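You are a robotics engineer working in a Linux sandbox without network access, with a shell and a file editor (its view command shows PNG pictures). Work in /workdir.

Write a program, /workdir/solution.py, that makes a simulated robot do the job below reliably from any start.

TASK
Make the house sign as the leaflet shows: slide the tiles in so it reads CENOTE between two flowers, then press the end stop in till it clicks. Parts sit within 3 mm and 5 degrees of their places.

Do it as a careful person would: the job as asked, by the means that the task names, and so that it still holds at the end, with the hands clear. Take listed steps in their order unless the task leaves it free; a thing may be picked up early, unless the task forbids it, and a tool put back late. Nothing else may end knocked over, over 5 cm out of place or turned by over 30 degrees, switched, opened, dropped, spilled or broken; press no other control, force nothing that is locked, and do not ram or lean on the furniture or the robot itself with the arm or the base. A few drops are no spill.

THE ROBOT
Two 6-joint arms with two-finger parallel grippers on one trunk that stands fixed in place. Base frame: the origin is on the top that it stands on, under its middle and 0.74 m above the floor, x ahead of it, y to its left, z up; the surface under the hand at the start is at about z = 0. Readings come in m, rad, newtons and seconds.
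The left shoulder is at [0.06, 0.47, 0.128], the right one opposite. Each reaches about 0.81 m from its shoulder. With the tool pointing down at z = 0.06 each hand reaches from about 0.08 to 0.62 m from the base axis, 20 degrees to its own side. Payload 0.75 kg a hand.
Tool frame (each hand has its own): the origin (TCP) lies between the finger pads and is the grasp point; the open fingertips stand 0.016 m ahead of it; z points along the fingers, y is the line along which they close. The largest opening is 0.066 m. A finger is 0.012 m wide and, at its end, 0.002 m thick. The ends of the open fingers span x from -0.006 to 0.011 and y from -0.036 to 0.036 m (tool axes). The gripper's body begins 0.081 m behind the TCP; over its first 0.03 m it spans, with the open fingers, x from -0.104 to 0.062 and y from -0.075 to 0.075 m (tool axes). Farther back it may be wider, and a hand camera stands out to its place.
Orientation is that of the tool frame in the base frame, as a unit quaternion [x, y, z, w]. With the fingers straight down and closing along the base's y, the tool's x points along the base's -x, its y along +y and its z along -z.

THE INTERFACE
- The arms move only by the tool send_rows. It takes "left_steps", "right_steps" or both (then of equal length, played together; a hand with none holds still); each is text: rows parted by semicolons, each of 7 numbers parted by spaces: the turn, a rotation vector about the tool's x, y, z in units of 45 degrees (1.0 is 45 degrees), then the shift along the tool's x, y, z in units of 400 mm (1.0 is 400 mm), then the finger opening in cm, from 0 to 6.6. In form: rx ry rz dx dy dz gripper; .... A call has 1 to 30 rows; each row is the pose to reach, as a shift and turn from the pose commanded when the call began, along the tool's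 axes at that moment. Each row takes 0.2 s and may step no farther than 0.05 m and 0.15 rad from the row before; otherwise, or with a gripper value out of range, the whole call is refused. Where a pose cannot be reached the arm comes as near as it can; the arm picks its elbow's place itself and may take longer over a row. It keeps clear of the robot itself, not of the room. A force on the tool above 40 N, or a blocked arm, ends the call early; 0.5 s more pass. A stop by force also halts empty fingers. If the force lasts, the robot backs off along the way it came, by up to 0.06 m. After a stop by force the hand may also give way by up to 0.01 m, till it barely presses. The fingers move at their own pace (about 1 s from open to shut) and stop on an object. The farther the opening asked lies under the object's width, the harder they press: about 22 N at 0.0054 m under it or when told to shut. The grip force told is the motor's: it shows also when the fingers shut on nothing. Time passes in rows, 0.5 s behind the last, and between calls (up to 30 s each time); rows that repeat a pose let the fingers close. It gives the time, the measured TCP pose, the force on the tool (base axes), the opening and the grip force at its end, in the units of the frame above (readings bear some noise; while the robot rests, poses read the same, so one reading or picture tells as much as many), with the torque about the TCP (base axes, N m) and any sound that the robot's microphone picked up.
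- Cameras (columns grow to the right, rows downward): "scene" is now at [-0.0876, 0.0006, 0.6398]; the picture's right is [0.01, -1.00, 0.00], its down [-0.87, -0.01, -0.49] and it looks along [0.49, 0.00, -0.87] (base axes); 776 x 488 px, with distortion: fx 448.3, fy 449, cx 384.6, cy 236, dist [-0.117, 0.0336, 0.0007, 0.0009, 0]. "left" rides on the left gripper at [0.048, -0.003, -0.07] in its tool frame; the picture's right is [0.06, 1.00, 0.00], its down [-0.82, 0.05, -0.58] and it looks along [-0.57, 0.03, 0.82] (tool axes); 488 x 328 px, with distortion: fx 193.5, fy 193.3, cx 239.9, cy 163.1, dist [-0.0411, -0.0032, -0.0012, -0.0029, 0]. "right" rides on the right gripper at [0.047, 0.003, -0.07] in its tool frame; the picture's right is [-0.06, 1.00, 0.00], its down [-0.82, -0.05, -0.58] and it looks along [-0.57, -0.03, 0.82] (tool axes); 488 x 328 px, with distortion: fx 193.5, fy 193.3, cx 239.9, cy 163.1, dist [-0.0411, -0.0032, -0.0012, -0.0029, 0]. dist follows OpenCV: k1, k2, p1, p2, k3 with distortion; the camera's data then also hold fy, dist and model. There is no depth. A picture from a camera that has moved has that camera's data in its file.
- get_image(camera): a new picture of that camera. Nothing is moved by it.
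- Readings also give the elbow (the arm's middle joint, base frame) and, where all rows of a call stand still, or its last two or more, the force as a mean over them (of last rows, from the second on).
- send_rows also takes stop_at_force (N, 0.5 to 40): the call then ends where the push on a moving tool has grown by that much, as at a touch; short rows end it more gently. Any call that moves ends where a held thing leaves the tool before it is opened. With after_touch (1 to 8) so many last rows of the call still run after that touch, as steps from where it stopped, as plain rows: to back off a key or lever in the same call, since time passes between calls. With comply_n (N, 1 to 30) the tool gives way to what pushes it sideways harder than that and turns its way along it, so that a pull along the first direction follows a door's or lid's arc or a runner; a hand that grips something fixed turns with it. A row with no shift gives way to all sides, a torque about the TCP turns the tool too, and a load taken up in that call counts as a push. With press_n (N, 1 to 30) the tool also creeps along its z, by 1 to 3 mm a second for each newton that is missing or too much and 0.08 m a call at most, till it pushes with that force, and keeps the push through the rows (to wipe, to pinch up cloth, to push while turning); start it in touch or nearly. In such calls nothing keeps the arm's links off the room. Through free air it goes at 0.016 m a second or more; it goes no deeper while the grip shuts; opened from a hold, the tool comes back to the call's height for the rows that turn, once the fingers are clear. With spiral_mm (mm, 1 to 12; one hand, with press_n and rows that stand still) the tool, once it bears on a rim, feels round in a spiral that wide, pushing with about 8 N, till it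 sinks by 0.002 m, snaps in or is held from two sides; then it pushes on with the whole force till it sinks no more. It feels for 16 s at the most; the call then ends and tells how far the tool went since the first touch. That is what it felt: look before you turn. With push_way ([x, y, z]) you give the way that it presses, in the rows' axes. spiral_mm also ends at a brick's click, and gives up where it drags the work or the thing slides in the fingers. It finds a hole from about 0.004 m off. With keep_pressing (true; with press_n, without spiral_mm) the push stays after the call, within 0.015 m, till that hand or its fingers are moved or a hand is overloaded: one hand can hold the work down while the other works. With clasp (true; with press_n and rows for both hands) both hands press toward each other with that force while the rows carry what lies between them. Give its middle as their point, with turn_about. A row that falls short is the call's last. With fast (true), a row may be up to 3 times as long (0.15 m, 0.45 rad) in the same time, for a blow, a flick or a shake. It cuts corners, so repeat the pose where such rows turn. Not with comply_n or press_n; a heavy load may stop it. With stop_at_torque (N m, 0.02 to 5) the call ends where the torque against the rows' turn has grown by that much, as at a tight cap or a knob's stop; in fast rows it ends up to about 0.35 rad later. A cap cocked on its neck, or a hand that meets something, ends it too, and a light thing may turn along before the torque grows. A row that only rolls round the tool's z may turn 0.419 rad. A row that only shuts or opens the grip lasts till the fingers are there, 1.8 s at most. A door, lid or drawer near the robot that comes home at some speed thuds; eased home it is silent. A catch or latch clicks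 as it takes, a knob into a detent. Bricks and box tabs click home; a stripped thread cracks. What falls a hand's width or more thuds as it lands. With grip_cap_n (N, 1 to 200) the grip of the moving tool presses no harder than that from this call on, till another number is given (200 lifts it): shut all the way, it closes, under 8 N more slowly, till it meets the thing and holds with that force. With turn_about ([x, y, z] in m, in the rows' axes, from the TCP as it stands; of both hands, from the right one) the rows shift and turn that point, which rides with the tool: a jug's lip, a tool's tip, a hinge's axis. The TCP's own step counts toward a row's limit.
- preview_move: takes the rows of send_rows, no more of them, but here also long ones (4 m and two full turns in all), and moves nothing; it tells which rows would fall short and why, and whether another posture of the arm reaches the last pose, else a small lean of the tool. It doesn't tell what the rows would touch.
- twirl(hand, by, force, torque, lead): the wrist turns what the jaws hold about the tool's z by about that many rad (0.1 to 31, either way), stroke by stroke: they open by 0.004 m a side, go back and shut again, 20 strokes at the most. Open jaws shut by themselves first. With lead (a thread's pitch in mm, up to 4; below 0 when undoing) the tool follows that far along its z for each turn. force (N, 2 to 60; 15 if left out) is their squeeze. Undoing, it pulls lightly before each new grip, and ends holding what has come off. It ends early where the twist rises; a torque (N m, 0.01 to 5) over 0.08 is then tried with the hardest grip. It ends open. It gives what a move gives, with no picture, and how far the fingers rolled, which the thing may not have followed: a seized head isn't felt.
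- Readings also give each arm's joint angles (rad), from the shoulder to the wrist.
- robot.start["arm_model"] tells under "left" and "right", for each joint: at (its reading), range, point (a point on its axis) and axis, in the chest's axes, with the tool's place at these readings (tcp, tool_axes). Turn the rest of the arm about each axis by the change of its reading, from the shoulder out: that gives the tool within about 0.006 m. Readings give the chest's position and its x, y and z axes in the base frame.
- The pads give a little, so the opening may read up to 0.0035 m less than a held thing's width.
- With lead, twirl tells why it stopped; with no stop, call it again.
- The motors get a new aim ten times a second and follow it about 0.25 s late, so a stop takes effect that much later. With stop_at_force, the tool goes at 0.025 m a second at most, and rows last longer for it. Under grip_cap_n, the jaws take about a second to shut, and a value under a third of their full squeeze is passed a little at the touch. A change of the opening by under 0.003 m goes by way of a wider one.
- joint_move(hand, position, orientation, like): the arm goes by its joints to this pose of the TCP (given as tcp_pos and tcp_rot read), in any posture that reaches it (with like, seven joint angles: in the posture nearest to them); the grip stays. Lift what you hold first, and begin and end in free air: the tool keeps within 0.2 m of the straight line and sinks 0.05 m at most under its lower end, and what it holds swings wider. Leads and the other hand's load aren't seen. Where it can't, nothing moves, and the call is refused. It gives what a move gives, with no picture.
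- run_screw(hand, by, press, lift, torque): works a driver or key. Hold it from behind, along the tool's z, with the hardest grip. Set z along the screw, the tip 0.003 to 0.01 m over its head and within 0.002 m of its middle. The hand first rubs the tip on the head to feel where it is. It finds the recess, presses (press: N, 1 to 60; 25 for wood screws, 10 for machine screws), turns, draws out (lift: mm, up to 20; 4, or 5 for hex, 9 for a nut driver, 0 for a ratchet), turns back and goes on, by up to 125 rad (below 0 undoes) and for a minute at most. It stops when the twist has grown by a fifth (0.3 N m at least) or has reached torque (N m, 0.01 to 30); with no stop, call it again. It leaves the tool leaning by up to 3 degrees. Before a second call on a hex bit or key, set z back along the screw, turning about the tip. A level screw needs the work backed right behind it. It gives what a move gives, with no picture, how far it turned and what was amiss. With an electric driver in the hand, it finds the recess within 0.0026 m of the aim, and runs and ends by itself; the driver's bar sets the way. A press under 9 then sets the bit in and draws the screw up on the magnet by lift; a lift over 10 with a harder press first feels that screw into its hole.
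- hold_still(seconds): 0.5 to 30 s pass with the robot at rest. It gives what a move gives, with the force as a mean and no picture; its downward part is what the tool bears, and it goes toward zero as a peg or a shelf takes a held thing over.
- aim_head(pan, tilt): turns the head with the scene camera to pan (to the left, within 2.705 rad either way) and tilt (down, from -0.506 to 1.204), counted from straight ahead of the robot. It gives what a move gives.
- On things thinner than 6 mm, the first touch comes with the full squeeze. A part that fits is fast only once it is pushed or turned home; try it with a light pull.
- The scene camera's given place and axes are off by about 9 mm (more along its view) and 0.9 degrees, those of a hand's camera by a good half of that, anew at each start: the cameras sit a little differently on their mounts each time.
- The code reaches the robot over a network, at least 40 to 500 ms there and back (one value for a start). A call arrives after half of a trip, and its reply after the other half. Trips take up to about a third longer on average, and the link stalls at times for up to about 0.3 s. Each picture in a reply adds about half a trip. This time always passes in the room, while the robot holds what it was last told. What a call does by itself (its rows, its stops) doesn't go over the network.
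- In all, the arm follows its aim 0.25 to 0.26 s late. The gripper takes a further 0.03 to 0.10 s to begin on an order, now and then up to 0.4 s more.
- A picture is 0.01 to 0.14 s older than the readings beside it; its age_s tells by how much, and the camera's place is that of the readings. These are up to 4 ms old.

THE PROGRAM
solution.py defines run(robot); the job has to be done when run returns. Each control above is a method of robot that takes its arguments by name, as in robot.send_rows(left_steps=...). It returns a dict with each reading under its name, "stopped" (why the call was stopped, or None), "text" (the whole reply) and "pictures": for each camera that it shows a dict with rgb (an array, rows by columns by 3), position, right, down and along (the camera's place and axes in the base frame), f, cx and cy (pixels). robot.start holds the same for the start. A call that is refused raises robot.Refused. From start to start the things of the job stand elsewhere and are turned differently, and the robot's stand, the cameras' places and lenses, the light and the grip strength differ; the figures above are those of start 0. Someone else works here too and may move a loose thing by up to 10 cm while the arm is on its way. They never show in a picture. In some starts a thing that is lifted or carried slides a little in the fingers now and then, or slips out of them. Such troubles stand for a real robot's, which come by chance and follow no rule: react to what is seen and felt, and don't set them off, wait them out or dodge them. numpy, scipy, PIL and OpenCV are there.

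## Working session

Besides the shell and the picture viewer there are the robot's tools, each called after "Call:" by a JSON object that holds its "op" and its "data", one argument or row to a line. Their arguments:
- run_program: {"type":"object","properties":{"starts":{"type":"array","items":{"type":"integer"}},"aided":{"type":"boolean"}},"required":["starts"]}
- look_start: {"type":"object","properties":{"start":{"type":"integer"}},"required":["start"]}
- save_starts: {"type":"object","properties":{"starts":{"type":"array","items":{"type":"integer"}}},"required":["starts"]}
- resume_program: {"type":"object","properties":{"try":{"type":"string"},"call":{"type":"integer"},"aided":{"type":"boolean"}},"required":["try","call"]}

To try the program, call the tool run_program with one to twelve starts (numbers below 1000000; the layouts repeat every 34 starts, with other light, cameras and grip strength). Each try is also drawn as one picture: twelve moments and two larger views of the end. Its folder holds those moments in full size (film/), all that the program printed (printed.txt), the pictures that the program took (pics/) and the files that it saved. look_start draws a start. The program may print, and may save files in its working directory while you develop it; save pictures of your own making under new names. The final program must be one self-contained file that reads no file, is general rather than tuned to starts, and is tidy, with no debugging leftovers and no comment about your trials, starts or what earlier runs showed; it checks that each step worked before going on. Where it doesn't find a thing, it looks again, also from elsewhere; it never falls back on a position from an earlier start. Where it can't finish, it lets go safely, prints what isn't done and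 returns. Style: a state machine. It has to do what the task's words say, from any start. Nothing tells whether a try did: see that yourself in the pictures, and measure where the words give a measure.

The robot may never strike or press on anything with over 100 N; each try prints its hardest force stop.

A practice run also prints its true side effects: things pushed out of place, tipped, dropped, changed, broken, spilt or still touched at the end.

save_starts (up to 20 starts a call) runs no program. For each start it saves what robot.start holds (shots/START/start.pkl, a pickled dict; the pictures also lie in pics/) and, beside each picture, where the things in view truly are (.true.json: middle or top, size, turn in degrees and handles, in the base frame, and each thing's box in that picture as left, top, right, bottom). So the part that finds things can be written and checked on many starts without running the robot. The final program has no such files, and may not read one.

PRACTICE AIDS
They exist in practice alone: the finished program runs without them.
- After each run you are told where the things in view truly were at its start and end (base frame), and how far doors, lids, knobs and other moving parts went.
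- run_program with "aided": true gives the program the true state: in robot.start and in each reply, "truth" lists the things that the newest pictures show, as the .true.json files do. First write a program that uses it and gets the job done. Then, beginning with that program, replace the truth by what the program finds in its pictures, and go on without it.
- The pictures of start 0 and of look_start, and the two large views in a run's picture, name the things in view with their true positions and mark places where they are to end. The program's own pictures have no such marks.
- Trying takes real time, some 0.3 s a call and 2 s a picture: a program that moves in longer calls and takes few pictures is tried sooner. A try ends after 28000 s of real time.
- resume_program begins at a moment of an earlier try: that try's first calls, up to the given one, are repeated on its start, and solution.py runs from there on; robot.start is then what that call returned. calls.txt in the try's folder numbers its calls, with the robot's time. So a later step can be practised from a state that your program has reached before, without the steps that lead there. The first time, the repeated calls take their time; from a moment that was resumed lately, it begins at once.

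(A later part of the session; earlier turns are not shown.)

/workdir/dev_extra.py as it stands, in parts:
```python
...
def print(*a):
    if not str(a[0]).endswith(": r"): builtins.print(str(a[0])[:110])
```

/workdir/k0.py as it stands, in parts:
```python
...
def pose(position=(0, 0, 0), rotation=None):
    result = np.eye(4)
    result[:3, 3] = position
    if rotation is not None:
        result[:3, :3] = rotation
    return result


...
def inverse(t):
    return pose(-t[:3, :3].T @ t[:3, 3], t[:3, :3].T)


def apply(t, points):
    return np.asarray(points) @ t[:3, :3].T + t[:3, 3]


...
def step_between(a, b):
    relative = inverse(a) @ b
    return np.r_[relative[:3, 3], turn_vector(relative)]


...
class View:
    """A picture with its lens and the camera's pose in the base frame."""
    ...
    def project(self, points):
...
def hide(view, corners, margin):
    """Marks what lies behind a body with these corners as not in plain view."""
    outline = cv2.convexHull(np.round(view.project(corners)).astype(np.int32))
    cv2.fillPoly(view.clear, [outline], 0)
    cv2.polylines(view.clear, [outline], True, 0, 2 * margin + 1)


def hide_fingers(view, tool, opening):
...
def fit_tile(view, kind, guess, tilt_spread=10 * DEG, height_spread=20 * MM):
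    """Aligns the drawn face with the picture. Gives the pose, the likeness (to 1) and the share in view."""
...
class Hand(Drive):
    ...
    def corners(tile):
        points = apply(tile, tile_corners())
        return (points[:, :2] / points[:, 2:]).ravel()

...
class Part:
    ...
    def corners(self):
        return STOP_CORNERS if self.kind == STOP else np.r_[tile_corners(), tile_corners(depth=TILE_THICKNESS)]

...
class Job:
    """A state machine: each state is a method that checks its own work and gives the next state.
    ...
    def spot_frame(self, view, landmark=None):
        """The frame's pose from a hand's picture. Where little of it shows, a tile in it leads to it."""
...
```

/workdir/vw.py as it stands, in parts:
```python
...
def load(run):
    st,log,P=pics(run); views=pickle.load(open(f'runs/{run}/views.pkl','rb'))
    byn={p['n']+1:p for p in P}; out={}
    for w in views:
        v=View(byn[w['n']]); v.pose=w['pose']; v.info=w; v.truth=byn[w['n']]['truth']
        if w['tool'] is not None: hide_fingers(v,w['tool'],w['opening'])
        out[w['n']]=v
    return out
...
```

Call:
{"op": "run_program", "data": {
  "starts": [100,103,106,109,112,115,118,121],
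  "aided": true
}}

```text
start 100: the program ran to its end; ended at 1028 s after 474 calls; force stops 0; side effects: none; picture: runs/031_start100/film.png
truly, at the start (base frame, m): iron sign frame middle [0.197, 0.009, 0.01], turned 79.0 degrees; flower tile middle [0.429, -0.061, 0.015], turned -90.0 degrees; letter tile middle [0.399, 0.178, 0.016], turned -87.0 degrees; letter tile middle [0.405, -0.23, 0.016], turned 90.0 degrees; letter tile middle [0.4, 0.359, 0.016], turned -89.0 degrees; letter tile middle [0.414, 0.025, 0.016], turned -89.0 degrees; letter tile middle [0.405, 0.277, 0.016], turned 84.0 degrees; letter tile middle [0.404, 0.097, 0.016], turned -82.0 degrees; flower tile middle [0.405, -0.15, 0.016], turned -90.0 degrees; end stop middle [0.336, -0.301, 0.013], turned -29.0 degrees; leaflet middle [0.605, 0.114, 0.133], turned -92.0 degrees
truly, at the end (base frame, m): iron sign frame middle [0.197, 0.009, 0.01], turned 79.0 degrees; flower tile middle [0.237, 0.141, 0.014], turned 79.0 degrees; letter tile middle [0.18, -0.141, 0.014], turned 79.0 degrees; letter tile middle [0.227, 0.094, 0.014], turned 79.0 degrees; letter tile middle [0.199, -0.047, 0.014], turned 79.0 degrees; letter tile middle [0.209, 0.0, 0.014], turned 79.0 degrees; letter tile middle [0.218, 0.047, 0.014], turned 79.0 degrees; letter tile middle [0.19, -0.094, 0.014], turned 79.0 degrees; flower tile middle [0.17, -0.188, 0.014], turned 79.0 degrees; end stop middle [0.243, 0.174, 0.015], turned -101.0 degrees
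lay_tile: stopped in row 6 (left hand): the held thing left the tool; the commanded pose is now the measured o
Done: the sign reads CENOTE between two flowers and the end stop has clicked home.

start 103: the program ran to its end; ended at 984 s after 448 calls; force stops 0; side effects: none; picture: runs/031_start103/film.png
truly, at the start (base frame, m): iron sign frame middle [0.203, -0.025, 0.01], turned -74.0 degrees; flower tile middle [0.399, -0.12, 0.016], turned -90.0 degrees; letter tile middle [0.409, 0.126, 0.016], turned -93.0 degrees; letter tile middle [0.401, -0.266, 0.016], turned 89.0 degrees; letter tile middle [0.385, 0.338, 0.013], turned -94.0 degrees; letter tile middle [0.405, -0.04, 0.016], turned -90.0 degrees; letter tile middle [0.408, 0.206, 0.016], turned 94.0 degrees; letter tile middle [0.405, 0.035, 0.016], turned -96.0 degrees; flower tile middle [0.401, -0.194, 0.016], turned -89.0 degrees; end stop middle [0.25, -0.33, 0.017], turned -90.0 degrees; leaflet middle [0.635, -0.007, 0.133], turned -93.0 degrees
truly, at the end (base frame, m): iron sign frame middle [0.203, -0.024, 0.01], turned -73.0 degrees; flower tile middle [0.231, -0.159, 0.014], turned -73.0 degrees; letter tile middle [0.149, 0.117, 0.014], turned -73.0 degrees; letter tile middle [0.162, 0.071, 0.014], turned -73.0 degrees; letter tile middle [0.176, 0.025, 0.014], turned -73.0 degrees; letter tile middle [0.19, -0.021, 0.014], turned -73.0 degrees; letter tile middle [0.204, -0.067, 0.014], turned -73.0 degrees; letter tile middle [0.217, -0.113, 0.014], turned -73.0 degrees; flower tile middle [0.135, 0.163, 0.014], turned -73.0 degrees; end stop middle [0.24, -0.191, 0.015], turned -73.0 degrees
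lay_tile: stopped in row 9 (right hand): the held thing left the tool; the commanded pose is now the measured 
Done: the sign reads CENOTE between two flowers and the end stop has clicked home.

start 106: the program ran to its end; ended at 1117 s after 424 calls; force stops 0; side effects: none; picture: runs/031_start106/film.png
truly, at the start (base frame, m): iron sign frame middle [0.209, -0.076, 0.01], turned -101.0 degrees; flower tile middle [0.399, -0.215, 0.016], turned -88.0 degrees; letter tile middle [0.404, 0.036, 0.016], turned -89.0 degrees; letter tile middle [0.405, -0.38, 0.016], turned 96.0 degrees; letter tile middle [0.399, 0.235, 0.014], turned -91.0 degrees; letter tile middle [0.4, -0.139, 0.016], turned -95.0 degrees; letter tile middle [0.406, 0.137, 0.016], turned 81.0 degrees; letter tile middle [0.404, -0.056, 0.016], turned -90.0 degrees; flower tile middle [0.399, -0.29, 0.016], turned -94.0 degrees; end stop middle [0.323, -0.415, 0.013], turned -7.0 degrees; leaflet middle [0.598, -0.01, 0.133], turned -88.0 degrees
truly, at the end (base frame, m): iron sign frame middle [0.209, -0.075, 0.01], turned -101.0 degrees; flower tile middle [0.171, -0.208, 0.014], turned -101.0 degrees; letter tile middle [0.225, 0.075, 0.014], turned -101.0 degrees; letter tile middle [0.18, -0.161, 0.014], turned -101.0 degrees; letter tile middle [0.207, -0.02, 0.014], turned -101.0 degrees; letter tile middle [0.198, -0.067, 0.014], turned -101.0 degrees; letter tile middle [0.189, -0.114, 0.014], turned -101.0 degrees; letter tile middle [0.216, 0.027, 0.014], turned -101.0 degrees; flower tile middle [0.234, 0.122, 0.014], turned -101.0 degrees; end stop middle [0.164, -0.241, 0.015], turned -101.0 degrees
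Done: the sign reads CENOTE between two flowers and the end stop has clicked home.

start 109: the program ran to its end; ended at 1097 s after 489 calls; force stops 0; side effects: none; picture: runs/031_start109/film.png
truly, at the start (base frame, m): iron sign frame middle [0.21, -0.043, 0.01], turned -76.0 degrees; flower tile middle [0.456, -0.158, 0.016], turned -89.0 degrees; letter tile middle [0.458, 0.072, 0.016], turned -90.0 degrees; letter tile middle [0.455, -0.33, 0.016], turned 90.0 degrees; letter tile middle [0.455, 0.215, 0.016], turned -88.0 degrees; letter tile middle [0.458, -0.082, 0.016], turned -86.0 degrees; letter tile middle [0.455, 0.15, 0.016], turned 90.0 degrees; letter tile middle [0.45, -0.003, 0.016], turned -91.0 degrees; flower tile middle [0.455, -0.25, 0.016], turned -90.0 degrees; end stop middle [0.37, -0.387, 0.013], turned 20.0 degrees; leaflet middle [0.684, -0.015, 0.133], turned -89.0 degrees
truly, at the end (base frame, m): iron sign frame middle [0.21, -0.043, 0.01], turned -76.0 degrees; flower tile middle [0.233, -0.179, 0.014], turned -76.0 degrees; letter tile middle [0.161, 0.1, 0.014], turned -76.0 degrees; letter tile middle [0.173, 0.053, 0.014], turned -76.0 degrees; letter tile middle [0.185, 0.007, 0.014], turned -76.0 degrees; letter tile middle [0.197, -0.04, 0.014], turned -76.0 degrees; letter tile middle [0.209, -0.086, 0.014], turned -76.0 degrees; letter tile middle [0.221, -0.133, 0.014], turned -76.0 degrees; flower tile middle [0.149, 0.146, 0.014], turned -76.0 degrees; end stop middle [0.24, -0.212, 0.015], turned 104.0 degrees
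Done: the sign reads CENOTE between two flowers and the end stop has clicked home.

start 112: the program ran to its end; ended at 1164 s after 557 calls; force stops 1, the hardest at 40 N; side effects: none; picture: runs/031_start112/film.png
truly, at the start (base frame, m): iron sign frame middle [0.224, -0.091, 0.01], turned 64.0 degrees; flower tile middle [0.458, -0.174, 0.016], turned -96.0 degrees; letter tile middle [0.447, 0.057, 0.016], turned -88.0 degrees; letter tile middle [0.455, -0.337, 0.016], turned 86.0 degrees; letter tile middle [0.449, 0.239, 0.016], turned -88.0 degrees; letter tile middle [0.447, -0.077, 0.016], turned -90.0 degrees; letter tile middle [0.459, 0.167, 0.016], turned 94.0 degrees; letter tile middle [0.455, -0.01, 0.016], turned -90.0 degrees; flower tile middle [0.458, -0.266, 0.016], turned -92.0 degrees; end stop middle [0.355, -0.391, 0.007], turned 158.0 degrees; leaflet middle [0.667, -0.031, 0.133], turned -97.0 degrees
truly, at the end (base frame, m): iron sign frame middle [0.221, -0.09, 0.01], turned 66.0 degrees; flower tile middle [0.458, -0.174, 0.016], turned -96.0 degrees; letter tile middle [0.209, -0.148, 0.014], turned 66.0 degrees; letter tile middle [0.229, -0.104, 0.014], turned 66.0 degrees; letter tile middle [0.249, -0.06, 0.014], turned 66.0 degrees; letter tile middle [0.269, -0.017, 0.014], turned 66.0 degrees; letter tile middle [0.292, 0.034, 0.014], turned 66.0 degrees; letter tile middle [0.395, -0.011, 0.004], turned 0.0 degrees; flower tile middle [0.189, -0.191, 0.014], turned 66.0 degrees; end stop middle [0.355, -0.391, 0.007], turned 158.0 degrees
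fetch_tile: stopped in row 5 (left hand): the force on the tool passed its limit at 40 N (the readings are fro
fetch_tile: 'E' does not get to its place
fetch_tile: 'E' does not get to its place
fetch_tile: 'E' does not get to its place
fetch_tile: 'E' does not get to its place
fetch_tile: 'E' does not get to its place
fetch_tile: 'E' does not get to its place
fetch_tile: 'E' does not get to its place
fetch_tile: 'E' does not get to its place
Not done: the tiles E* and the end stop are not in the frame.

start 115: the program ran to its end; ended at 1328 s after 539 calls; force stops 0; side effects: none; picture: runs/031_start115/film.png
truly, at the start (base frame, m): iron sign frame middle [0.201, -0.057, 0.01], turned -77.0 degrees; flower tile middle [0.461, -0.179, 0.016], turned -87.0 degrees; letter tile middle [0.453, 0.058, 0.016], turned -90.0 degrees; letter tile middle [0.458, -0.325, 0.016], turned 92.0 degrees; letter tile middle [0.456, 0.22, 0.016], turned -87.0 degrees; letter tile middle [0.455, -0.085, 0.016], turned -79.0 degrees; letter tile middle [0.387, 0.129, 0.011], turned 85.0 degrees; letter tile middle [0.455, -0.01, 0.016], turned -90.0 degrees; flower tile middle [0.455, -0.25, 0.016], turned -90.0 degrees; end stop middle [0.3, -0.38, 0.017], turned -90.0 degrees; leaflet middle [0.649, -0.105, 0.133], turned -92.0 degrees
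truly, at the end (base frame, m): iron sign frame middle [0.201, -0.057, 0.01], turned -77.0 degrees; flower tile middle [0.219, -0.195, 0.014], turned -77.0 degrees; letter tile middle [0.155, 0.086, 0.014], turned -77.0 degrees; letter tile middle [0.166, 0.039, 0.014], turned -77.0 degrees; letter tile middle [0.177, -0.008, 0.014], turned -77.0 degrees; letter tile middle [0.188, -0.055, 0.014], turned -77.0 degrees; letter tile middle [0.198, -0.101, 0.014], turned -77.0 degrees; letter tile middle [0.209, -0.148, 0.014], turned -77.0 degrees; flower tile middle [0.145, 0.133, 0.014], turned -77.0 degrees; end stop middle [0.226, -0.227, 0.015], turned -77.0 degrees
lay_tile: the tile does not lie flat in the mouth
lay_tile: the tile does not lie flat in the mouth
lay_tile: the tile does not lie flat in the mouth
lay_tile: the tile does not lie flat in the mouth
lay_tile: the tile does not lie flat in the mouth
Done: the sign reads CENOTE between two flowers and the end stop has clicked home.

start 118: the program ran to its end; ended at 985 s after 463 calls; force stops 0; side effects: none; picture: runs/031_start118/film.png
truly, at the start (base frame, m): iron sign frame middle [0.158, -0.099, 0.01], turned -88.0 degrees; flower tile middle [0.404, -0.225, 0.016], turned -87.0 degrees; letter tile middle [0.403, 0.022, 0.016], turned -93.0 degrees; letter tile middle [0.403, -0.383, 0.016], turned 93.0 degrees; letter tile middle [0.31, 0.257, 0.004], turned -61.0 degrees; letter tile middle [0.406, -0.137, 0.016], turned -92.0 degrees; letter tile middle [0.402, 0.132, 0.016], turned 92.0 degrees; letter tile middle [0.409, -0.07, 0.016], turned -93.0 degrees; flower tile middle [0.406, -0.305, 0.016], turned -89.0 degrees; end stop middle [0.296, -0.334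, 0.013], turned 40.0 degrees; leaflet middle [0.593, -0.175, 0.133], turned -88.0 degrees
truly, at the end (base frame, m): iron sign frame middle [0.158, -0.099, 0.01], turned -88.0 degrees; flower tile middle [0.15, -0.237, 0.014], turned -88.0 degrees; letter tile middle [0.141, 0.051, 0.014], turned -88.0 degrees; letter tile middle [0.149, -0.189, 0.014], turned -88.0 degrees; letter tile middle [0.145, -0.045, 0.014], turned -88.0 degrees; letter tile middle [0.146, -0.093, 0.014], turned -88.0 degrees; letter tile middle [0.147, -0.141, 0.014], turned -88.0 degrees; letter tile middle [0.143, 0.003, 0.014], turned -88.0 degrees; flower tile middle [0.139, 0.099, 0.014], turned -88.0 degrees; end stop middle [0.151, -0.27, 0.015], turned 92.0 degrees
Done: the sign reads CENOTE between two flowers and the end stop has clicked home.

start 121: the program ran to its end; ended at 1182 s after 560 calls; force stops 0; side effects: none; picture: runs/031_start121/film.png
truly, at the start (base frame, m): iron sign frame middle [0.183, -0.05, 0.01], turned 98.0 degrees; flower tile middle [0.448, -0.168, 0.016], turned -93.0 degrees; letter tile middle [0.451, 0.077, 0.016], turned -90.0 degrees; letter tile middle [0.453, -0.331, 0.016], turned 91.0 degrees; letter tile middle [0.4, 0.223, 0.013], turned -97.0 degrees; letter tile middle [0.455, -0.09, 0.016], turned -90.0 degrees; letter tile middle [0.461, 0.142, 0.016], turned 89.0 degrees; letter tile middle [0.433, -0.002, 0.015], turned -87.0 degrees; flower tile middle [0.415, -0.253, 0.015], turned -89.0 degrees; end stop middle [0.3, -0.38, 0.017], turned -90.0 degrees; leaflet middle [0.666, -0.087, 0.133], turned -95.0 degrees
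truly, at the end (base frame, m): iron sign frame middle [0.183, -0.05, 0.01], turned 98.0 degrees; flower tile middle [0.224, -0.244, 0.014], turned 98.0 degrees; letter tile middle [0.217, -0.196, 0.014], turned 98.0 degrees; letter tile middle [0.182, 0.041, 0.014], turned 98.0 degrees; letter tile middle [0.203, -0.101, 0.014], turned 98.0 degrees; letter tile middle [0.196, -0.054, 0.014], turned 98.0 degrees; letter tile middle [0.19, -0.006, 0.014], turned 98.0 degrees; letter tile middle [0.21, -0.149, 0.014], turned 98.0 degrees; flower tile middle [0.175, 0.089, 0.014], turned 98.0 degrees; end stop middle [0.171, 0.122, 0.015], turned -82.0 degrees
pass_tile: stopped in row 9 (right hand): the held thing left the tool; the commanded pose is now the measured
Done: the sign reads CENOTE between two flowers and the end stop has clicked home.
```

```bash
cd /workdir && awk '/== fetch_tile 6/{f=1} f' runs/031_start112/notes.txt | grep -v "in line\|stops so far: ., the hardest at .. N'\]$\|stage 25\|stage 16" | cut -c1-150 | sed -n 10,85p
```

```text
[367] spot E 0.94 1.00 [-17.62   8.14  -6.98   0.09   0.67  -0.08]
[367] == fetch_tile 6 left 742.00
[367] plan E 3.06 left [  0. -16.   0.] False
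[369] spot E 0.93 1.00 [ 0.13  0.32 -0.1  -0.29 -0.7   0.01]
[372] stage 9 [-0.82 -2.08 -1.06] 3.30
[373] stage 4 [-1.09 -3.37 -2.66] -0.90
[374] stage 0 [-1.72 -3.96 -4.56] -1.50
[375] stage 0 [-1.66 -3.97 -4.44] 5.50
[377] == free_tile 6 left 757.50
[383] dragged [0.94 0.02] [18.83 -9.8  -6.18] 13.00
[385] == fetch_tile 6 left 771.00
[385] plan E 3.57 left [  0. -16.   0.] False
[387] spot E 0.94 1.00 [-17.53   7.28  -6.63  -0.28  -0.33   0.19]
[387] == fetch_tile 6 left 773.20
[387] plan E 3.30 left [  0. -16.   0.] False
[389] spot E 0.94 1.00 [-0.05  0.86 -0.53  0.2   0.21 -0.06]
[392] stage 9 [-1.41 -2.   -2.36] -1.20
[393] stage 4 [-0.98 -3.03 -3.64] -2.70
[394] stage 4 [-1.12 -3.01 -2.79] 0.40
[395] stage 0 [-0.8  -3.63 -5.7 ] -5.80
[396] stage 0 [-0.79 -4.17 -4.9 ] 0.80
[398] == free_tile 6 left 790.00
[404] dragged [0.94 0.02] [ 18.83 -10.84  -5.63] 11.20
[406] == fetch_tile 6 left 803.30
[406] plan E 3.71 left [  0. -16.   0.] False
[408] spot E 0.95 1.00 [-17.58   7.04  -6.05  -0.09  -0.7   -0.05]
[408] == fetch_tile 6 left 805.70
[408] plan E 3.45 left [  0. -16.   0.] False
[410] spot E 0.94 1.00 [-0.18  0.45 -0.49 -0.29 -0.22 -0.01]
[413] stage 9 [ 0.09 -0.79 -5.29] 1.20
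[414] stage 9 [ 0.19 -1.62 -2.27] -1.60
[415] stage 4 [-1.02 -2.42 -4.51] -2.10
[416] stage 4 [-0.68 -2.86 -3.8 ] -4.30
[418] == free_tile 6 left 820.90
[424] dragged [0.94 0.02] [ 19.21 -11.51  -5.82] 10.80
[426] == fetch_tile 6 left 834.40
[426] plan E 3.58 left [  0. -16.   0.] False
[428] spot E 0.94 1.00 [-17.61   8.    -6.38   0.19  -0.75   0.09]
[428] == fetch_tile 6 left 836.60
[428] plan E 4.02 left [ -25.05    0.   -178.25] False
[431] spot E 0.95 1.00 [-0.79  1.23 -0.05 -0.12 -0.18 -0.07]
[434] stage 9 [-0.45  1.26 -4.55] 1.80
[435] stage 9 [-0.16  1.91 -2.42] 1.20
[436] stage 4 [ 1.15  3.39 -2.82] -4.20
[437] stage 4 [ 0.43  3.11 -3.51] 3.70
[439] == free_tile 6 left 858.20
[445] dragged [0.95 0.02] [ 19.82 -12.67  -6.02] 11.00
[447] == fetch_tile 6 left 871.90
[447] plan E 4.86 left [  0. -24.   0.] False
[450] spot E 0.94 1.00 [-18.71   9.36  -7.21   0.5   -0.97  -0.12]
[450] == fetch_tile 6 left 880.40
[450] plan E 3.51 left [  0. -16.   0.] False
[452] spot E 0.93 1.00 [ 0.32 -0.13  0.17 -0.21 -0.16  0.09]
[455] stage 9 [ 0.4  -1.27 -5.59] 4.10
[456] stage 9 [-0.2  -1.83 -3.53] 1.90
[457] stage 4 [ 0.44 -2.43 -5.33] 0.10
[458] stage 4 [ 0.98 -2.87 -4.01] 1.90
[460] == free_tile 6 left 895.90
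[465] dragged [0.96 0.02] [ 17.45 -15.48  -5.64] 12.30
[467] == fetch_tile 6 left 908.30
[467] plan E 4.25 left [  0. -16.   0.] False
[469] spot E 0.97 1.00 [-15.54  11.64 -11.57  -0.23 -16.69   0.03]
[469] == fetch_tile 6 left 911.00
[469] plan E 1.39 left [ -12.56    0.   -179.56] False
[472] spot E 0.97 1.00 [-1.28  1.46  0.68  0.32  0.15 -0.13]
[475] stage 9 [ 1.04  0.52 -3.51] 3.10
[476] stage 4 [-0.49  1.61 -8.08] 0.60
[477] stage 4 [ -2.23   2.56 -10.44] 3.00
[479] == free_tile 6 left 930.60
[485] dragged [-1.   -0.01] [-17.38  -3.65   0.39] 9.30
[487] == fetch_tile 6 left 944.10
[487] plan E 1.94 left [  -0.   -0. -180.] False
[489] spot E 0.89 0.98 [-10.12   4.14   0.66   0.76  -1.71 -22.62]
[489] == fetch_tile 6 left 946.50
[489] plan E 1.02 left [  -0.   -0. -180.] False
[491] spot E 0.90 1.00 [-0.03  0.43  0.02  1.11 -1.08 -0.05]
```

View /workdir/runs/031_start112/film.png

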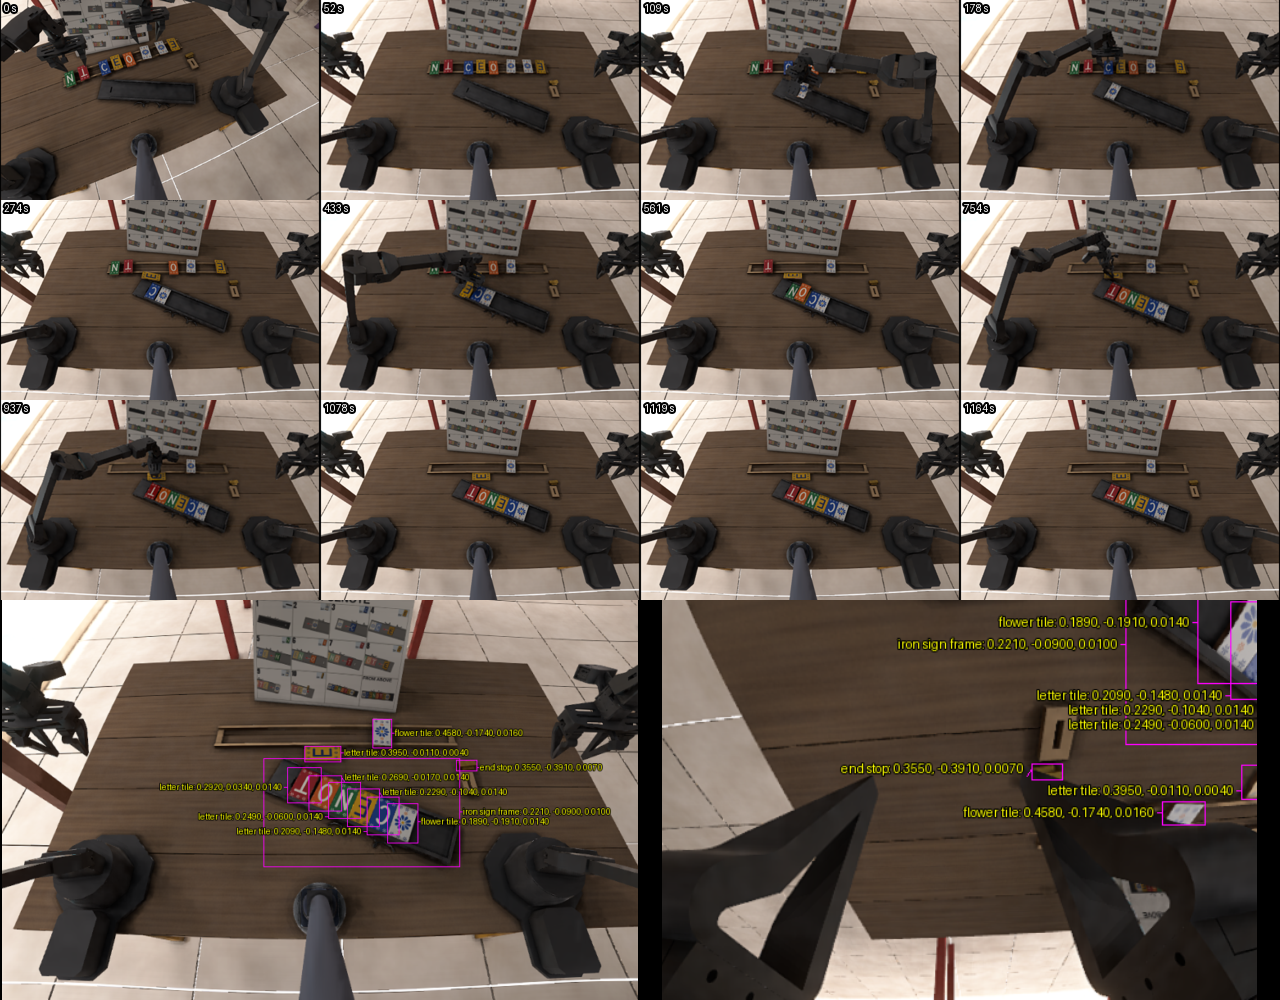

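```bash
cd /workdir && for r in runs/031_*; do echo $r; awk '/\] release/{rel=$0} /== free_/{print "   ", $0, "<-", rel} /dragged/{print "      ",$0}' $r/notes.txt | cut -c1-140 | head -8; done; echo; grep -B14 -m1 "TROUBLE the tile does not lie flat" runs/031_start115/notes.txt | cut -c1-150; grep "laid\|TROUBLE the" runs/031_start115/notes.txt | cut -c1-120
```

```text
runs/031_start100
runs/031_start103
runs/031_start106
runs/031_start109
runs/031_start112
    [140] == free_tile 2 left 308.90 <- [126] release E [ 23.25 -75.35  33.72 -10.3    8.38 -75.63]
       [144] dragged [ 0.99 -0.09] [25.04 -9.52 -6.9 ] 7.80
    [158] == free_tile 2 left 341.00 <- [126] release E [ 23.25 -75.35  33.72 -10.3    8.38 -75.63]
       [164] dragged [0.92 0.02] [18.52 -9.1  -6.78] 11.80
    [356] == free_tile 6 left 724.40 <- [313] release T [54.52 -8.97 35.49  0.23 -0.01  2.79]
       [363] dragged [0.94 0.02] [18.72 -9.64 -6.07] 13.40
    [377] == free_tile 6 left 757.50 <- [313] release T [54.52 -8.97 35.49  0.23 -0.01  2.79]
       [383] dragged [0.94 0.02] [18.83 -9.8  -6.18] 13.00
runs/031_start115
runs/031_start118
    [99] == free_tile 1 right 240.30 <- [85] release C [22.29 11.44 40.72 -0.22 -0.05 -0.45]
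       [105] dragged [ 0. -1.] [  0.66 -22.08   0.73] 12.00
runs/031_start121

[56] stage 9 [-0.02  0.04  1.19] -0.70
[57] stage 4 [ 0.48 -0.08 -0.61] -2.10
[58] stage 0 [0.88 0.35 0.19] -0.80
[58] grasp miss [0.88 0.35 0.69] -0.80
[59] gripped 47.10 24.00
[59] == lay_tile 0 right 164.90
[61] held 0.93 [-0.05 -0.38  0.34 -0.23 -0.63 -0.33]
[61] frame {'rim': (42, 0.88), 'end': (0, 0.0), 'slot': (15, 0.87), 'lip': (31, 1.0)} [ 0.18 -0.85  0.04  0.16 -0.05 -0.04]
[63] held 0.94 [-0.01 -0.17  0.15  1.83  0.05 -0.  ]
[63] refined [ 0.06  0.06 -0.07  0.    0.    0.01]
[66] above [-0.55  0.29  9.98  0.1   0.19  0.06]
[67] down [-0.98  1.29  6.35  0.37  0.39  0.14] 15.00
[70] held 0.95 [ 0.11 -1.69  2.53 10.05 -1.11 -0.13]
[70] laid [-1.02 -0.17  9.27 10.42 -0.59 -0.04] tip [40.74  1.02  5.58]
[70] TROUBLE the tile does not lie flat in the mouth
[70] laid [-1.02 -0.17  9.27 10.42 -0.59 -0.04] tip [40.74  1.02  5.58]
[70] TROUBLE the tile does not lie flat in the mouth
[89] laid [-0.46 -1.88  8.63  9.77 -0.51  0.1 ] tip [41.28  1.05  5.72]
[89] TROUBLE the tile does not lie flat in the mouth
[112] laid [-0.61 -0.16  8.02  9.45 -0.48 -0.07] tip [40.91  1.28  6.34]
[112] TROUBLE the tile does not lie flat in the mouth
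[135] laid [-0.05 -0.47  7.07  9.46  0.36 -0.17] tip [41.46  1.91  6.65]
[135] TROUBLE the tile does not lie flat in the mouth
[159] laid [-0.1  -1.66  7.21  9.1   0.42  0.4 ] tip [41.48  0.77  6.23]
[159] TROUBLE the tile does not lie flat in the mouth
[180] laid [ 0.95 -2.11  0.88 -0.24 -0.72 -1.84] tip [41.66  0.87  5.29]
[222] laid [ 0.14 -0.14  0.72 -0.49 -0.    0.03] tip [41.73 -0.09  0.44]
[266] laid [ 0.24 -0.64  0.6   0.34 -0.35 -0.1 ] tip [42.01  0.97  1.69]
[305] laid [ 0.98  0.09  2.04 -0.53  0.31 -0.09] tip [-236.2     0.41   12.33]
[327] laid [ 0.5  -0.41  1.25 -0.63 -0.25  0.1 ] tip [42.47 -0.92  1.78]
[368] laid [-0.44  0.18  0.78 -0.63 -0.04  0.07] tip [41.21 -0.24  1.15]
[411] laid [-0.11 -0.94  1.33 -0.32 -0.11  0.11] tip [41.85 -2.34  0.62]
[451] laid [ 0.89 -0.75  0.45  0.34 -0.3   0.14] tip [42.81 -0.19  1.17]
```

```bash
cd /workdir && cat src/p4_frame.py; sed -n '/^def /,$p' src/p2_edges.py | head -100
```

```text
# ---------------------------------------------------------------- the frame and the leaflet
# The frame's pose is that of the slot's middle in its floor: x toward the mouth, y toward the scrolls.

TABLE, WIDER_TABLE = (0.02, 0.68, -0.56, 0.56), (0.02, 0.68, -0.68, 0.68)
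FLOOR, PLATE = 10 * MM, 1.5 * MM
SLOT_X, SLOT_Y = 2.9 * MM, 15.1 * MM
LIP_END, LIP_TOP, LIP_THICKNESS, LIP_Y, RAIL_Y = -9.8 * MM, 10.5 * MM, 1 * MM, 42.9 * MM, 52.2 * MM
MOUTH_END, WALL_TOP, WALL_Y = 56.4 * MM, 4.1 * MM, 54.0 * MM
CLOSED_END = -397.4 * MM
LEAFLET_WIDTH, LEAFLET_HEIGHT, LEAFLET_LEAN = 0.42, 0.265, 20 * DEG


def warmth(rgb):
    """High on wood, low on iron and paper."""
    return np.log((rgb[..., 0] + 8) / (rgb[..., 2] + 8))


def over_frame(frame, points, margin=0.0):
    x, y, _ = np.moveaxis(apply(inverse(frame), points), -1, 0)
    return (CLOSED_END - margin < x) & (x < MOUTH_END + margin) & (abs(y) < WALL_Y + margin)


def frame_outline(eye):
    corners = [(-SLOT_X, SLOT_Y, 0), (SLOT_X, SLOT_Y, 0), (SLOT_X, -SLOT_Y, 0), (-SLOT_X, -SLOT_Y, 0)]
    edges = [(a, b, "slot") for a, b in zip(corners, corners[1:] + corners[:1])]
    for side in (1, -1):
        lip, wall = (LIP_TOP, WALL_TOP) if side * eye[1] < RAIL_Y else (-PLATE, -PLATE)
        edges += [(*pair[::side], "rim") for pair in (
            [(CLOSED_END, side * RAIL_Y, lip), (LIP_END, side * RAIL_Y, lip)],
            [(LIP_END + 6 * MM, side * RAIL_Y, wall), (MOUTH_END, side * WALL_Y, wall)])]
        inner = LIP_TOP - LIP_THICKNESS * (side * eye[1] < LIP_Y)
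        edges.append(((CLOSED_END + 0.015, side * LIP_Y, inner), (LIP_END, side * LIP_Y, inner), "lip"))
    mouth, closed = 0 if eye[0] < MOUTH_END else -PLATE, LIP_TOP if eye[0] > CLOSED_END else -PLATE
    return edges + [((MOUTH_END, 0.05, mouth), (MOUTH_END, -0.05, mouth), "end"),
                    ((CLOSED_END, -0.05, closed), (CLOSED_END, 0.05, closed), "end")]


def fit_frame(view, guess, spread, reaches, near):
    iron = -20 * warmth(view.rgb)
    images = {"rim": iron, "end": iron, "slot": -2.5 * np.sqrt(view.rgb.mean(2))}
    if near:
        images["lip"] = 1.5 * np.sqrt(view.rgb)
    return fit_outline(view, guess, frame_outline, images, spread, reaches)


def refined_frame(view, frame):
    return levelled(fit_frame(view, frame, [0.5 * MM] * 3 + [0.2 * DEG] * 3, (4, 2, 2), True)[0])


def hide_lips(view, frame):
    for side in (1, -1):
        for x in np.arange(CLOSED_END, LIP_END - 0.01, (LIP_END - CLOSED_END) / 8):
            corners = itertools.product((x, x + (LIP_END - CLOSED_END) / 8), (side * LIP_Y, side * RAIL_Y), (TILE_THICKNESS, LIP_TOP))
            hide(view, apply(frame, list(corners)), 1)


def find_frame(view, tiles, before):
    """The frame in a picture of the whole table, or None. It is taken to point the way it did before."""
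    spread = (0.02, 0.02, MM, DEG / 2, DEG / 2, 3 * DEG)
    if before is not None:
        frame, shares = fit_frame(view, flat_pose(*before[:2, 3], FLOOR, yaw_of(before)), spread, (5, 3, 2), False)
        if shares["rim"][1] > 0.65 and shares["end"][1] > 0.4 and gap(frame, before) < 8 * MM:
            return levelled(frame)
    points, colours, clear = view.top_down(TABLE, FLOOR, 4 * MM)
    warm = warmth(colours)
    other = np.clip(np.abs(warm - np.median(warm[clear])) / 0.3, 0, 1) * clear
    iron = other * (colours.mean(2) < 1.3 * np.median(colours[clear].mean(1)))
    for tile in tiles:
        iron[(abs(apply(inverse(tile), points)[..., :2]) < (TILE_WIDTH / 2, TILE_LENGTH / 2)).all(-1)] = 0.6
    half = (MOUTH_END - CLOSED_END) / 2

    def shape(x, y):
        return contrast((abs(x) < half) & (abs(y) < RAIL_Y), (abs(x) < half + 0.015) & (abs(y) < RAIL_Y + 0.015))

    for image in (iron, other):
        middle = best_match(points, image, shape, np.arange(0, 180, 3) * DEG)[1]
        guesses = [middle @ spin(z=way) @ shift(half - MOUTH_END + along) for way in (0, np.pi) for along in (0, -0.015, 0.015)]
        fits = [fit_frame(view, guess, spread, (8, 5, 3, 2), False) for guess in guesses
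                if before is None or guess[:2, 0] @ before[:2, 0] > 0]
        frame, shares = max(fits, key=lambda fit: sum(share for _, share in fit[1].values()))
        if shares["rim"][1] > 0.6 and shares["end"][1] > 0.25 and (before is not None or shares["slot"][1] > 0.4):
            return levelled(frame)
    return None


def find_leaflet(view):
    """The middle of the leaflet's front foot, x toward its back, or None."""
    points, colours, clear = view.top_down((0.3, 0.7, *TABLE[2:]), 0, 4 * MM)
    table = np.median(view.top_down(TABLE, 0, 0.01)[1], (0, 1))
    paper = clear & (warmth(colours) < warmth(table) - 0.25) & (colours.mean(2) > 1.1 * table.mean())

    def shape(x, y):
        return contrast((x > 0) & (x < 0.03) & (abs(y) < LEAFLET_WIDTH / 2),
                        (x > -0.015) & (x < 0.03) & (abs(y) < LEAFLET_WIDTH / 2 + 0.03))

    score, leaflet = best_match(points, paper, shape, np.arange(-30, 31, 1.5) * DEG)
    return leaflet if score > 0.35 else None
def edge_samples(segments, spacing):
    """Points along segments, with the way that each segment runs."""
    points, ways = [], []
    for a, b in np.asarray(segments, float):
        length = np.linalg.norm(b - a)
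        count = max(4, int(length / spacing))
        points.append(a + (b - a) * ((np.arange(count) + 0.5) / count)[:, None])
        ways.append(np.tile((b - a) / length, (count, 1)))
    return np.concatenate(points), np.concatenate(ways)


def seek_edges(view, image, points, ways, reach):
    """Looks across an outline for the rise of the image from its left side to its right; in colour, for any change.

    Gives each point's normal in the picture, the edge's offset along it and the rise per pixel (-1 if out of view).
    """
    pixels = view.project(points)
    along = view.project(points + 0.5 * MM * ways) - pixels
    along /= np.linalg.norm(along, axis=1)[:, None] + 1e-9
    normals = np.c_[-along[:, 1], along[:, 0]]
    offsets = np.arange(-reach - 2, reach + 2.01, 0.5)
    grid = (pixels[:, None] + offsets[None, :, None] * normals[:, None]).astype(np.float32)
    profile = sum(cv2.remap(image, grid + np.float32(side * along[:, None]), None, cv2.INTER_LINEAR)
                  for side in (-1.5, 0, 1.5)) / 3
    clear = ndimage.minimum_filter1d(cv2.remap(view.clear, grid, None, cv2.INTER_LINEAR), 7, axis=1) > 0.99
    rise = 2 * ndimage.gaussian_filter1d(profile, 1.4, axis=1, order=1, mode="nearest")
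    rise = clear * (np.linalg.norm(rise, axis=2) if image.ndim == 3 else rise)
    best = (rise * np.exp(-0.5 * (offsets / (reach + 1)) ** 2))[:, 1:-1].argmax(1) + 1
    rows = np.arange(len(points))
    for _ in range(2):
        best = np.clip(best + (rise[rows, best + 1] > rise[rows, best]) - (rise[rows, best - 1] > rise[rows, best]),
                       1, len(offsets) - 2)
    before, peak, after = (rise[rows, best + k] for k in (-1, 0, 1))
    offset = offsets[best] + 0.25 * (before - after) / np.minimum(before - 2 * peak + after, -1e-6)
    good = (peak >= np.maximum(before, after)) & clear[rows, best - 1] & clear[rows, best + 1]
    return normals, good * offset, np.where(clear[:, len(offsets) // 2], good * np.maximum(peak, 0), -1)


def edge_slopes(view, thing, local, normals):
    """How far points of a thing move across their edges, in pixels, for each small step of its pose."""
    now = view.project(apply(thing, local))
    return np.stack([((view.project(apply(nudged(thing, step), local)) - now) * normals).sum(1) / 1e-5
                     for step in np.eye(6) * 1e-5], 1)


def robust_step(slopes, offsets, weights, scale, stiffness, pull):
    """The step that best explains the offsets (pixels) while a prior pulls toward its guess."""
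    step = np.zeros(slopes.shape[1])
    for width in (3 * scale, 1.5 * scale, scale, scale):
        weight = weights / (1 + ((offsets - slopes @ step) / width) ** 2) ** 2 / scale ** 2
        step = np.linalg.solve((slopes.T * weight) @ slopes + stiffness, (slopes.T * weight) @ offsets + stiffness @ pull)
    return step


def fit_outline(view, guess, outline, images, spread, reaches):
    """Aligns a thing's edges with the picture, held near the guess by the spread of its six freedoms.

    outline(eye) lists the edges seen from a place as (start, end, name of an image that rises across them).
    Gives the pose and, for each image, how many points of its edges are in view and the share of those that fit.
    """
    thing, stiffness = guess, np.diag(1 / np.array(spread) ** 2)
    for reach in reaches:
        edges = outline(apply(inverse(thing), view.pose[:3, 3]))
        rows, shares = [], {}
        for name, image in images.items():
            points, ways = edge_samples([edge[:2] for edge in edges if edge[2] == name], 2.5 * MM)
            normals, offsets, rises = seek_edges(view, image, apply(thing, points), ways @ thing[:3, :3].T, reach)
            weights = np.clip(rises, 0, 1) ** 2
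            rows.append((edge_slopes(view, thing, points, normals), offsets, weights))
            count = np.sum(rises >= 0)
            shares[name] = count, np.sum((np.abs(offsets) < 1.2) & (weights > 0.2)) / max(count, 1)
        slopes, offsets, weights = (np.concatenate(part) for part in zip(*rows))
        thing = nudged(thing, robust_step(slopes, offsets, 0.25 * weights, max(0.5, reach / 4), stiffness,
                                          step_between(thing, guess)))
    return thing, shares


def best_match(points, image, shape, yaws):
    """The level pose at which a pattern of weights, shape(x, y), gathers most from a top-down map."""
    cell = points[1, 0, 0] - points[0, 0, 0]
    steps = np.arange(-int(0.27 / cell), int(0.27 / cell) + 1) * cell
    dx, dy = np.meshgrid(steps, steps, indexing="ij")
    best = -np.inf, None
    for yaw in yaws:
        weights = shape(dx * np.cos(yaw) + dy * np.sin(yaw), dy * np.cos(yaw) - dx * np.sin(yaw))
        score = cv2.filter2D(image.astype(np.float32), -1, weights.astype(np.float32), borderType=cv2.BORDER_CONSTANT)
        at = np.unravel_index(score.argmax(), score.shape)
        if score[at] > best[0]:
            best = score[at], flat_pose(*points[at], yaw)
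    return best


def contrast(inside, around):
    ring = around & ~inside
    return inside / inside.sum() - ring / ring.sum()
```

```bash
cd /workdir && cat > t49.py <<'E'
import pickle,numpy as np,sys,cv2
np.set_printoptions(precision=2,suppress=True,linewidth=200)
import k0 as s
s.note=lambda *a:None
run=sys.argv[1]; ns=[int(a) for a in sys.argv[2].split(',')]
start,log=pickle.load(open(f'runs/{run}/log.pkl','rb')); V={v['n']:v for v in pickle.load(open(f'runs/{run}/views.pkl','rb'))}
ims=[]
for n in ns:
    v=V[n]; view=s.View(list(log[n-1][2]['pictures'].values())[0]); view.pose=v['pose']; s.hide_fingers(view,v['tool'],v['opening'])
    place,l,_=s.fit_tile(view,v['kind'],v['tool']@v['hold']); s.hide(view,s.apply(place,s.Part(v['kind'],place).corners()),2)
    j=s.Job.__new__(s.Job); j.frame=v['frame']; f=j.spot_frame(view)
    print(n,s.step_between(v['frame'],f)/s.U6)
    im=cv2.resize(((view.rgb/255.)**0.55*255).astype(np.uint8)[...,::-1],None,fx=2,fy=2,interpolation=cv2.INTER_CUBIC).copy()
    for a,b,name in s.frame_edges(s.apply(s.inverse(f),view.pose[:3,3])):
        for p in view.project(s.apply(f,np.linspace(a,b,int(np.linalg.norm(np.subtract(a,b))/0.006)+2))):
            if np.isfinite(p).all() and abs(p).max()<2000: cv2.circle(im,(int(2*p[0]+.5),int(2*p[1]+.5)),1,(0,0,255),-1)
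    ims.append(im)
cv2.imwrite('v/m.png',np.vstack(ims))
E
python3 t49.py 031_start115 61,63
```

```text
61 [ 0.18 -0.85  0.04  0.    0.   -0.04]Traceback (most recent call last):
  File "/workdir/t49.py", line 14, in <module>
    for a,b,name in s.frame_edges(s.apply(s.inverse(f),view.pose[:3,3])):
                    ^^^^^^^^^^^^^
AttributeError: module 'k0' has no attribute 'frame_edges'
```

```bash
cd /workdir && sed -i 's/frame_edges/frame_outline/' t49.py && python3 t49.py 031_start115 61,63
```

```text
61 [ 0.18 -0.85  0.04  0.    0.   -0.04]
63 [-0.61 -0.81 -0.13  0.    0.   -0.07]
```

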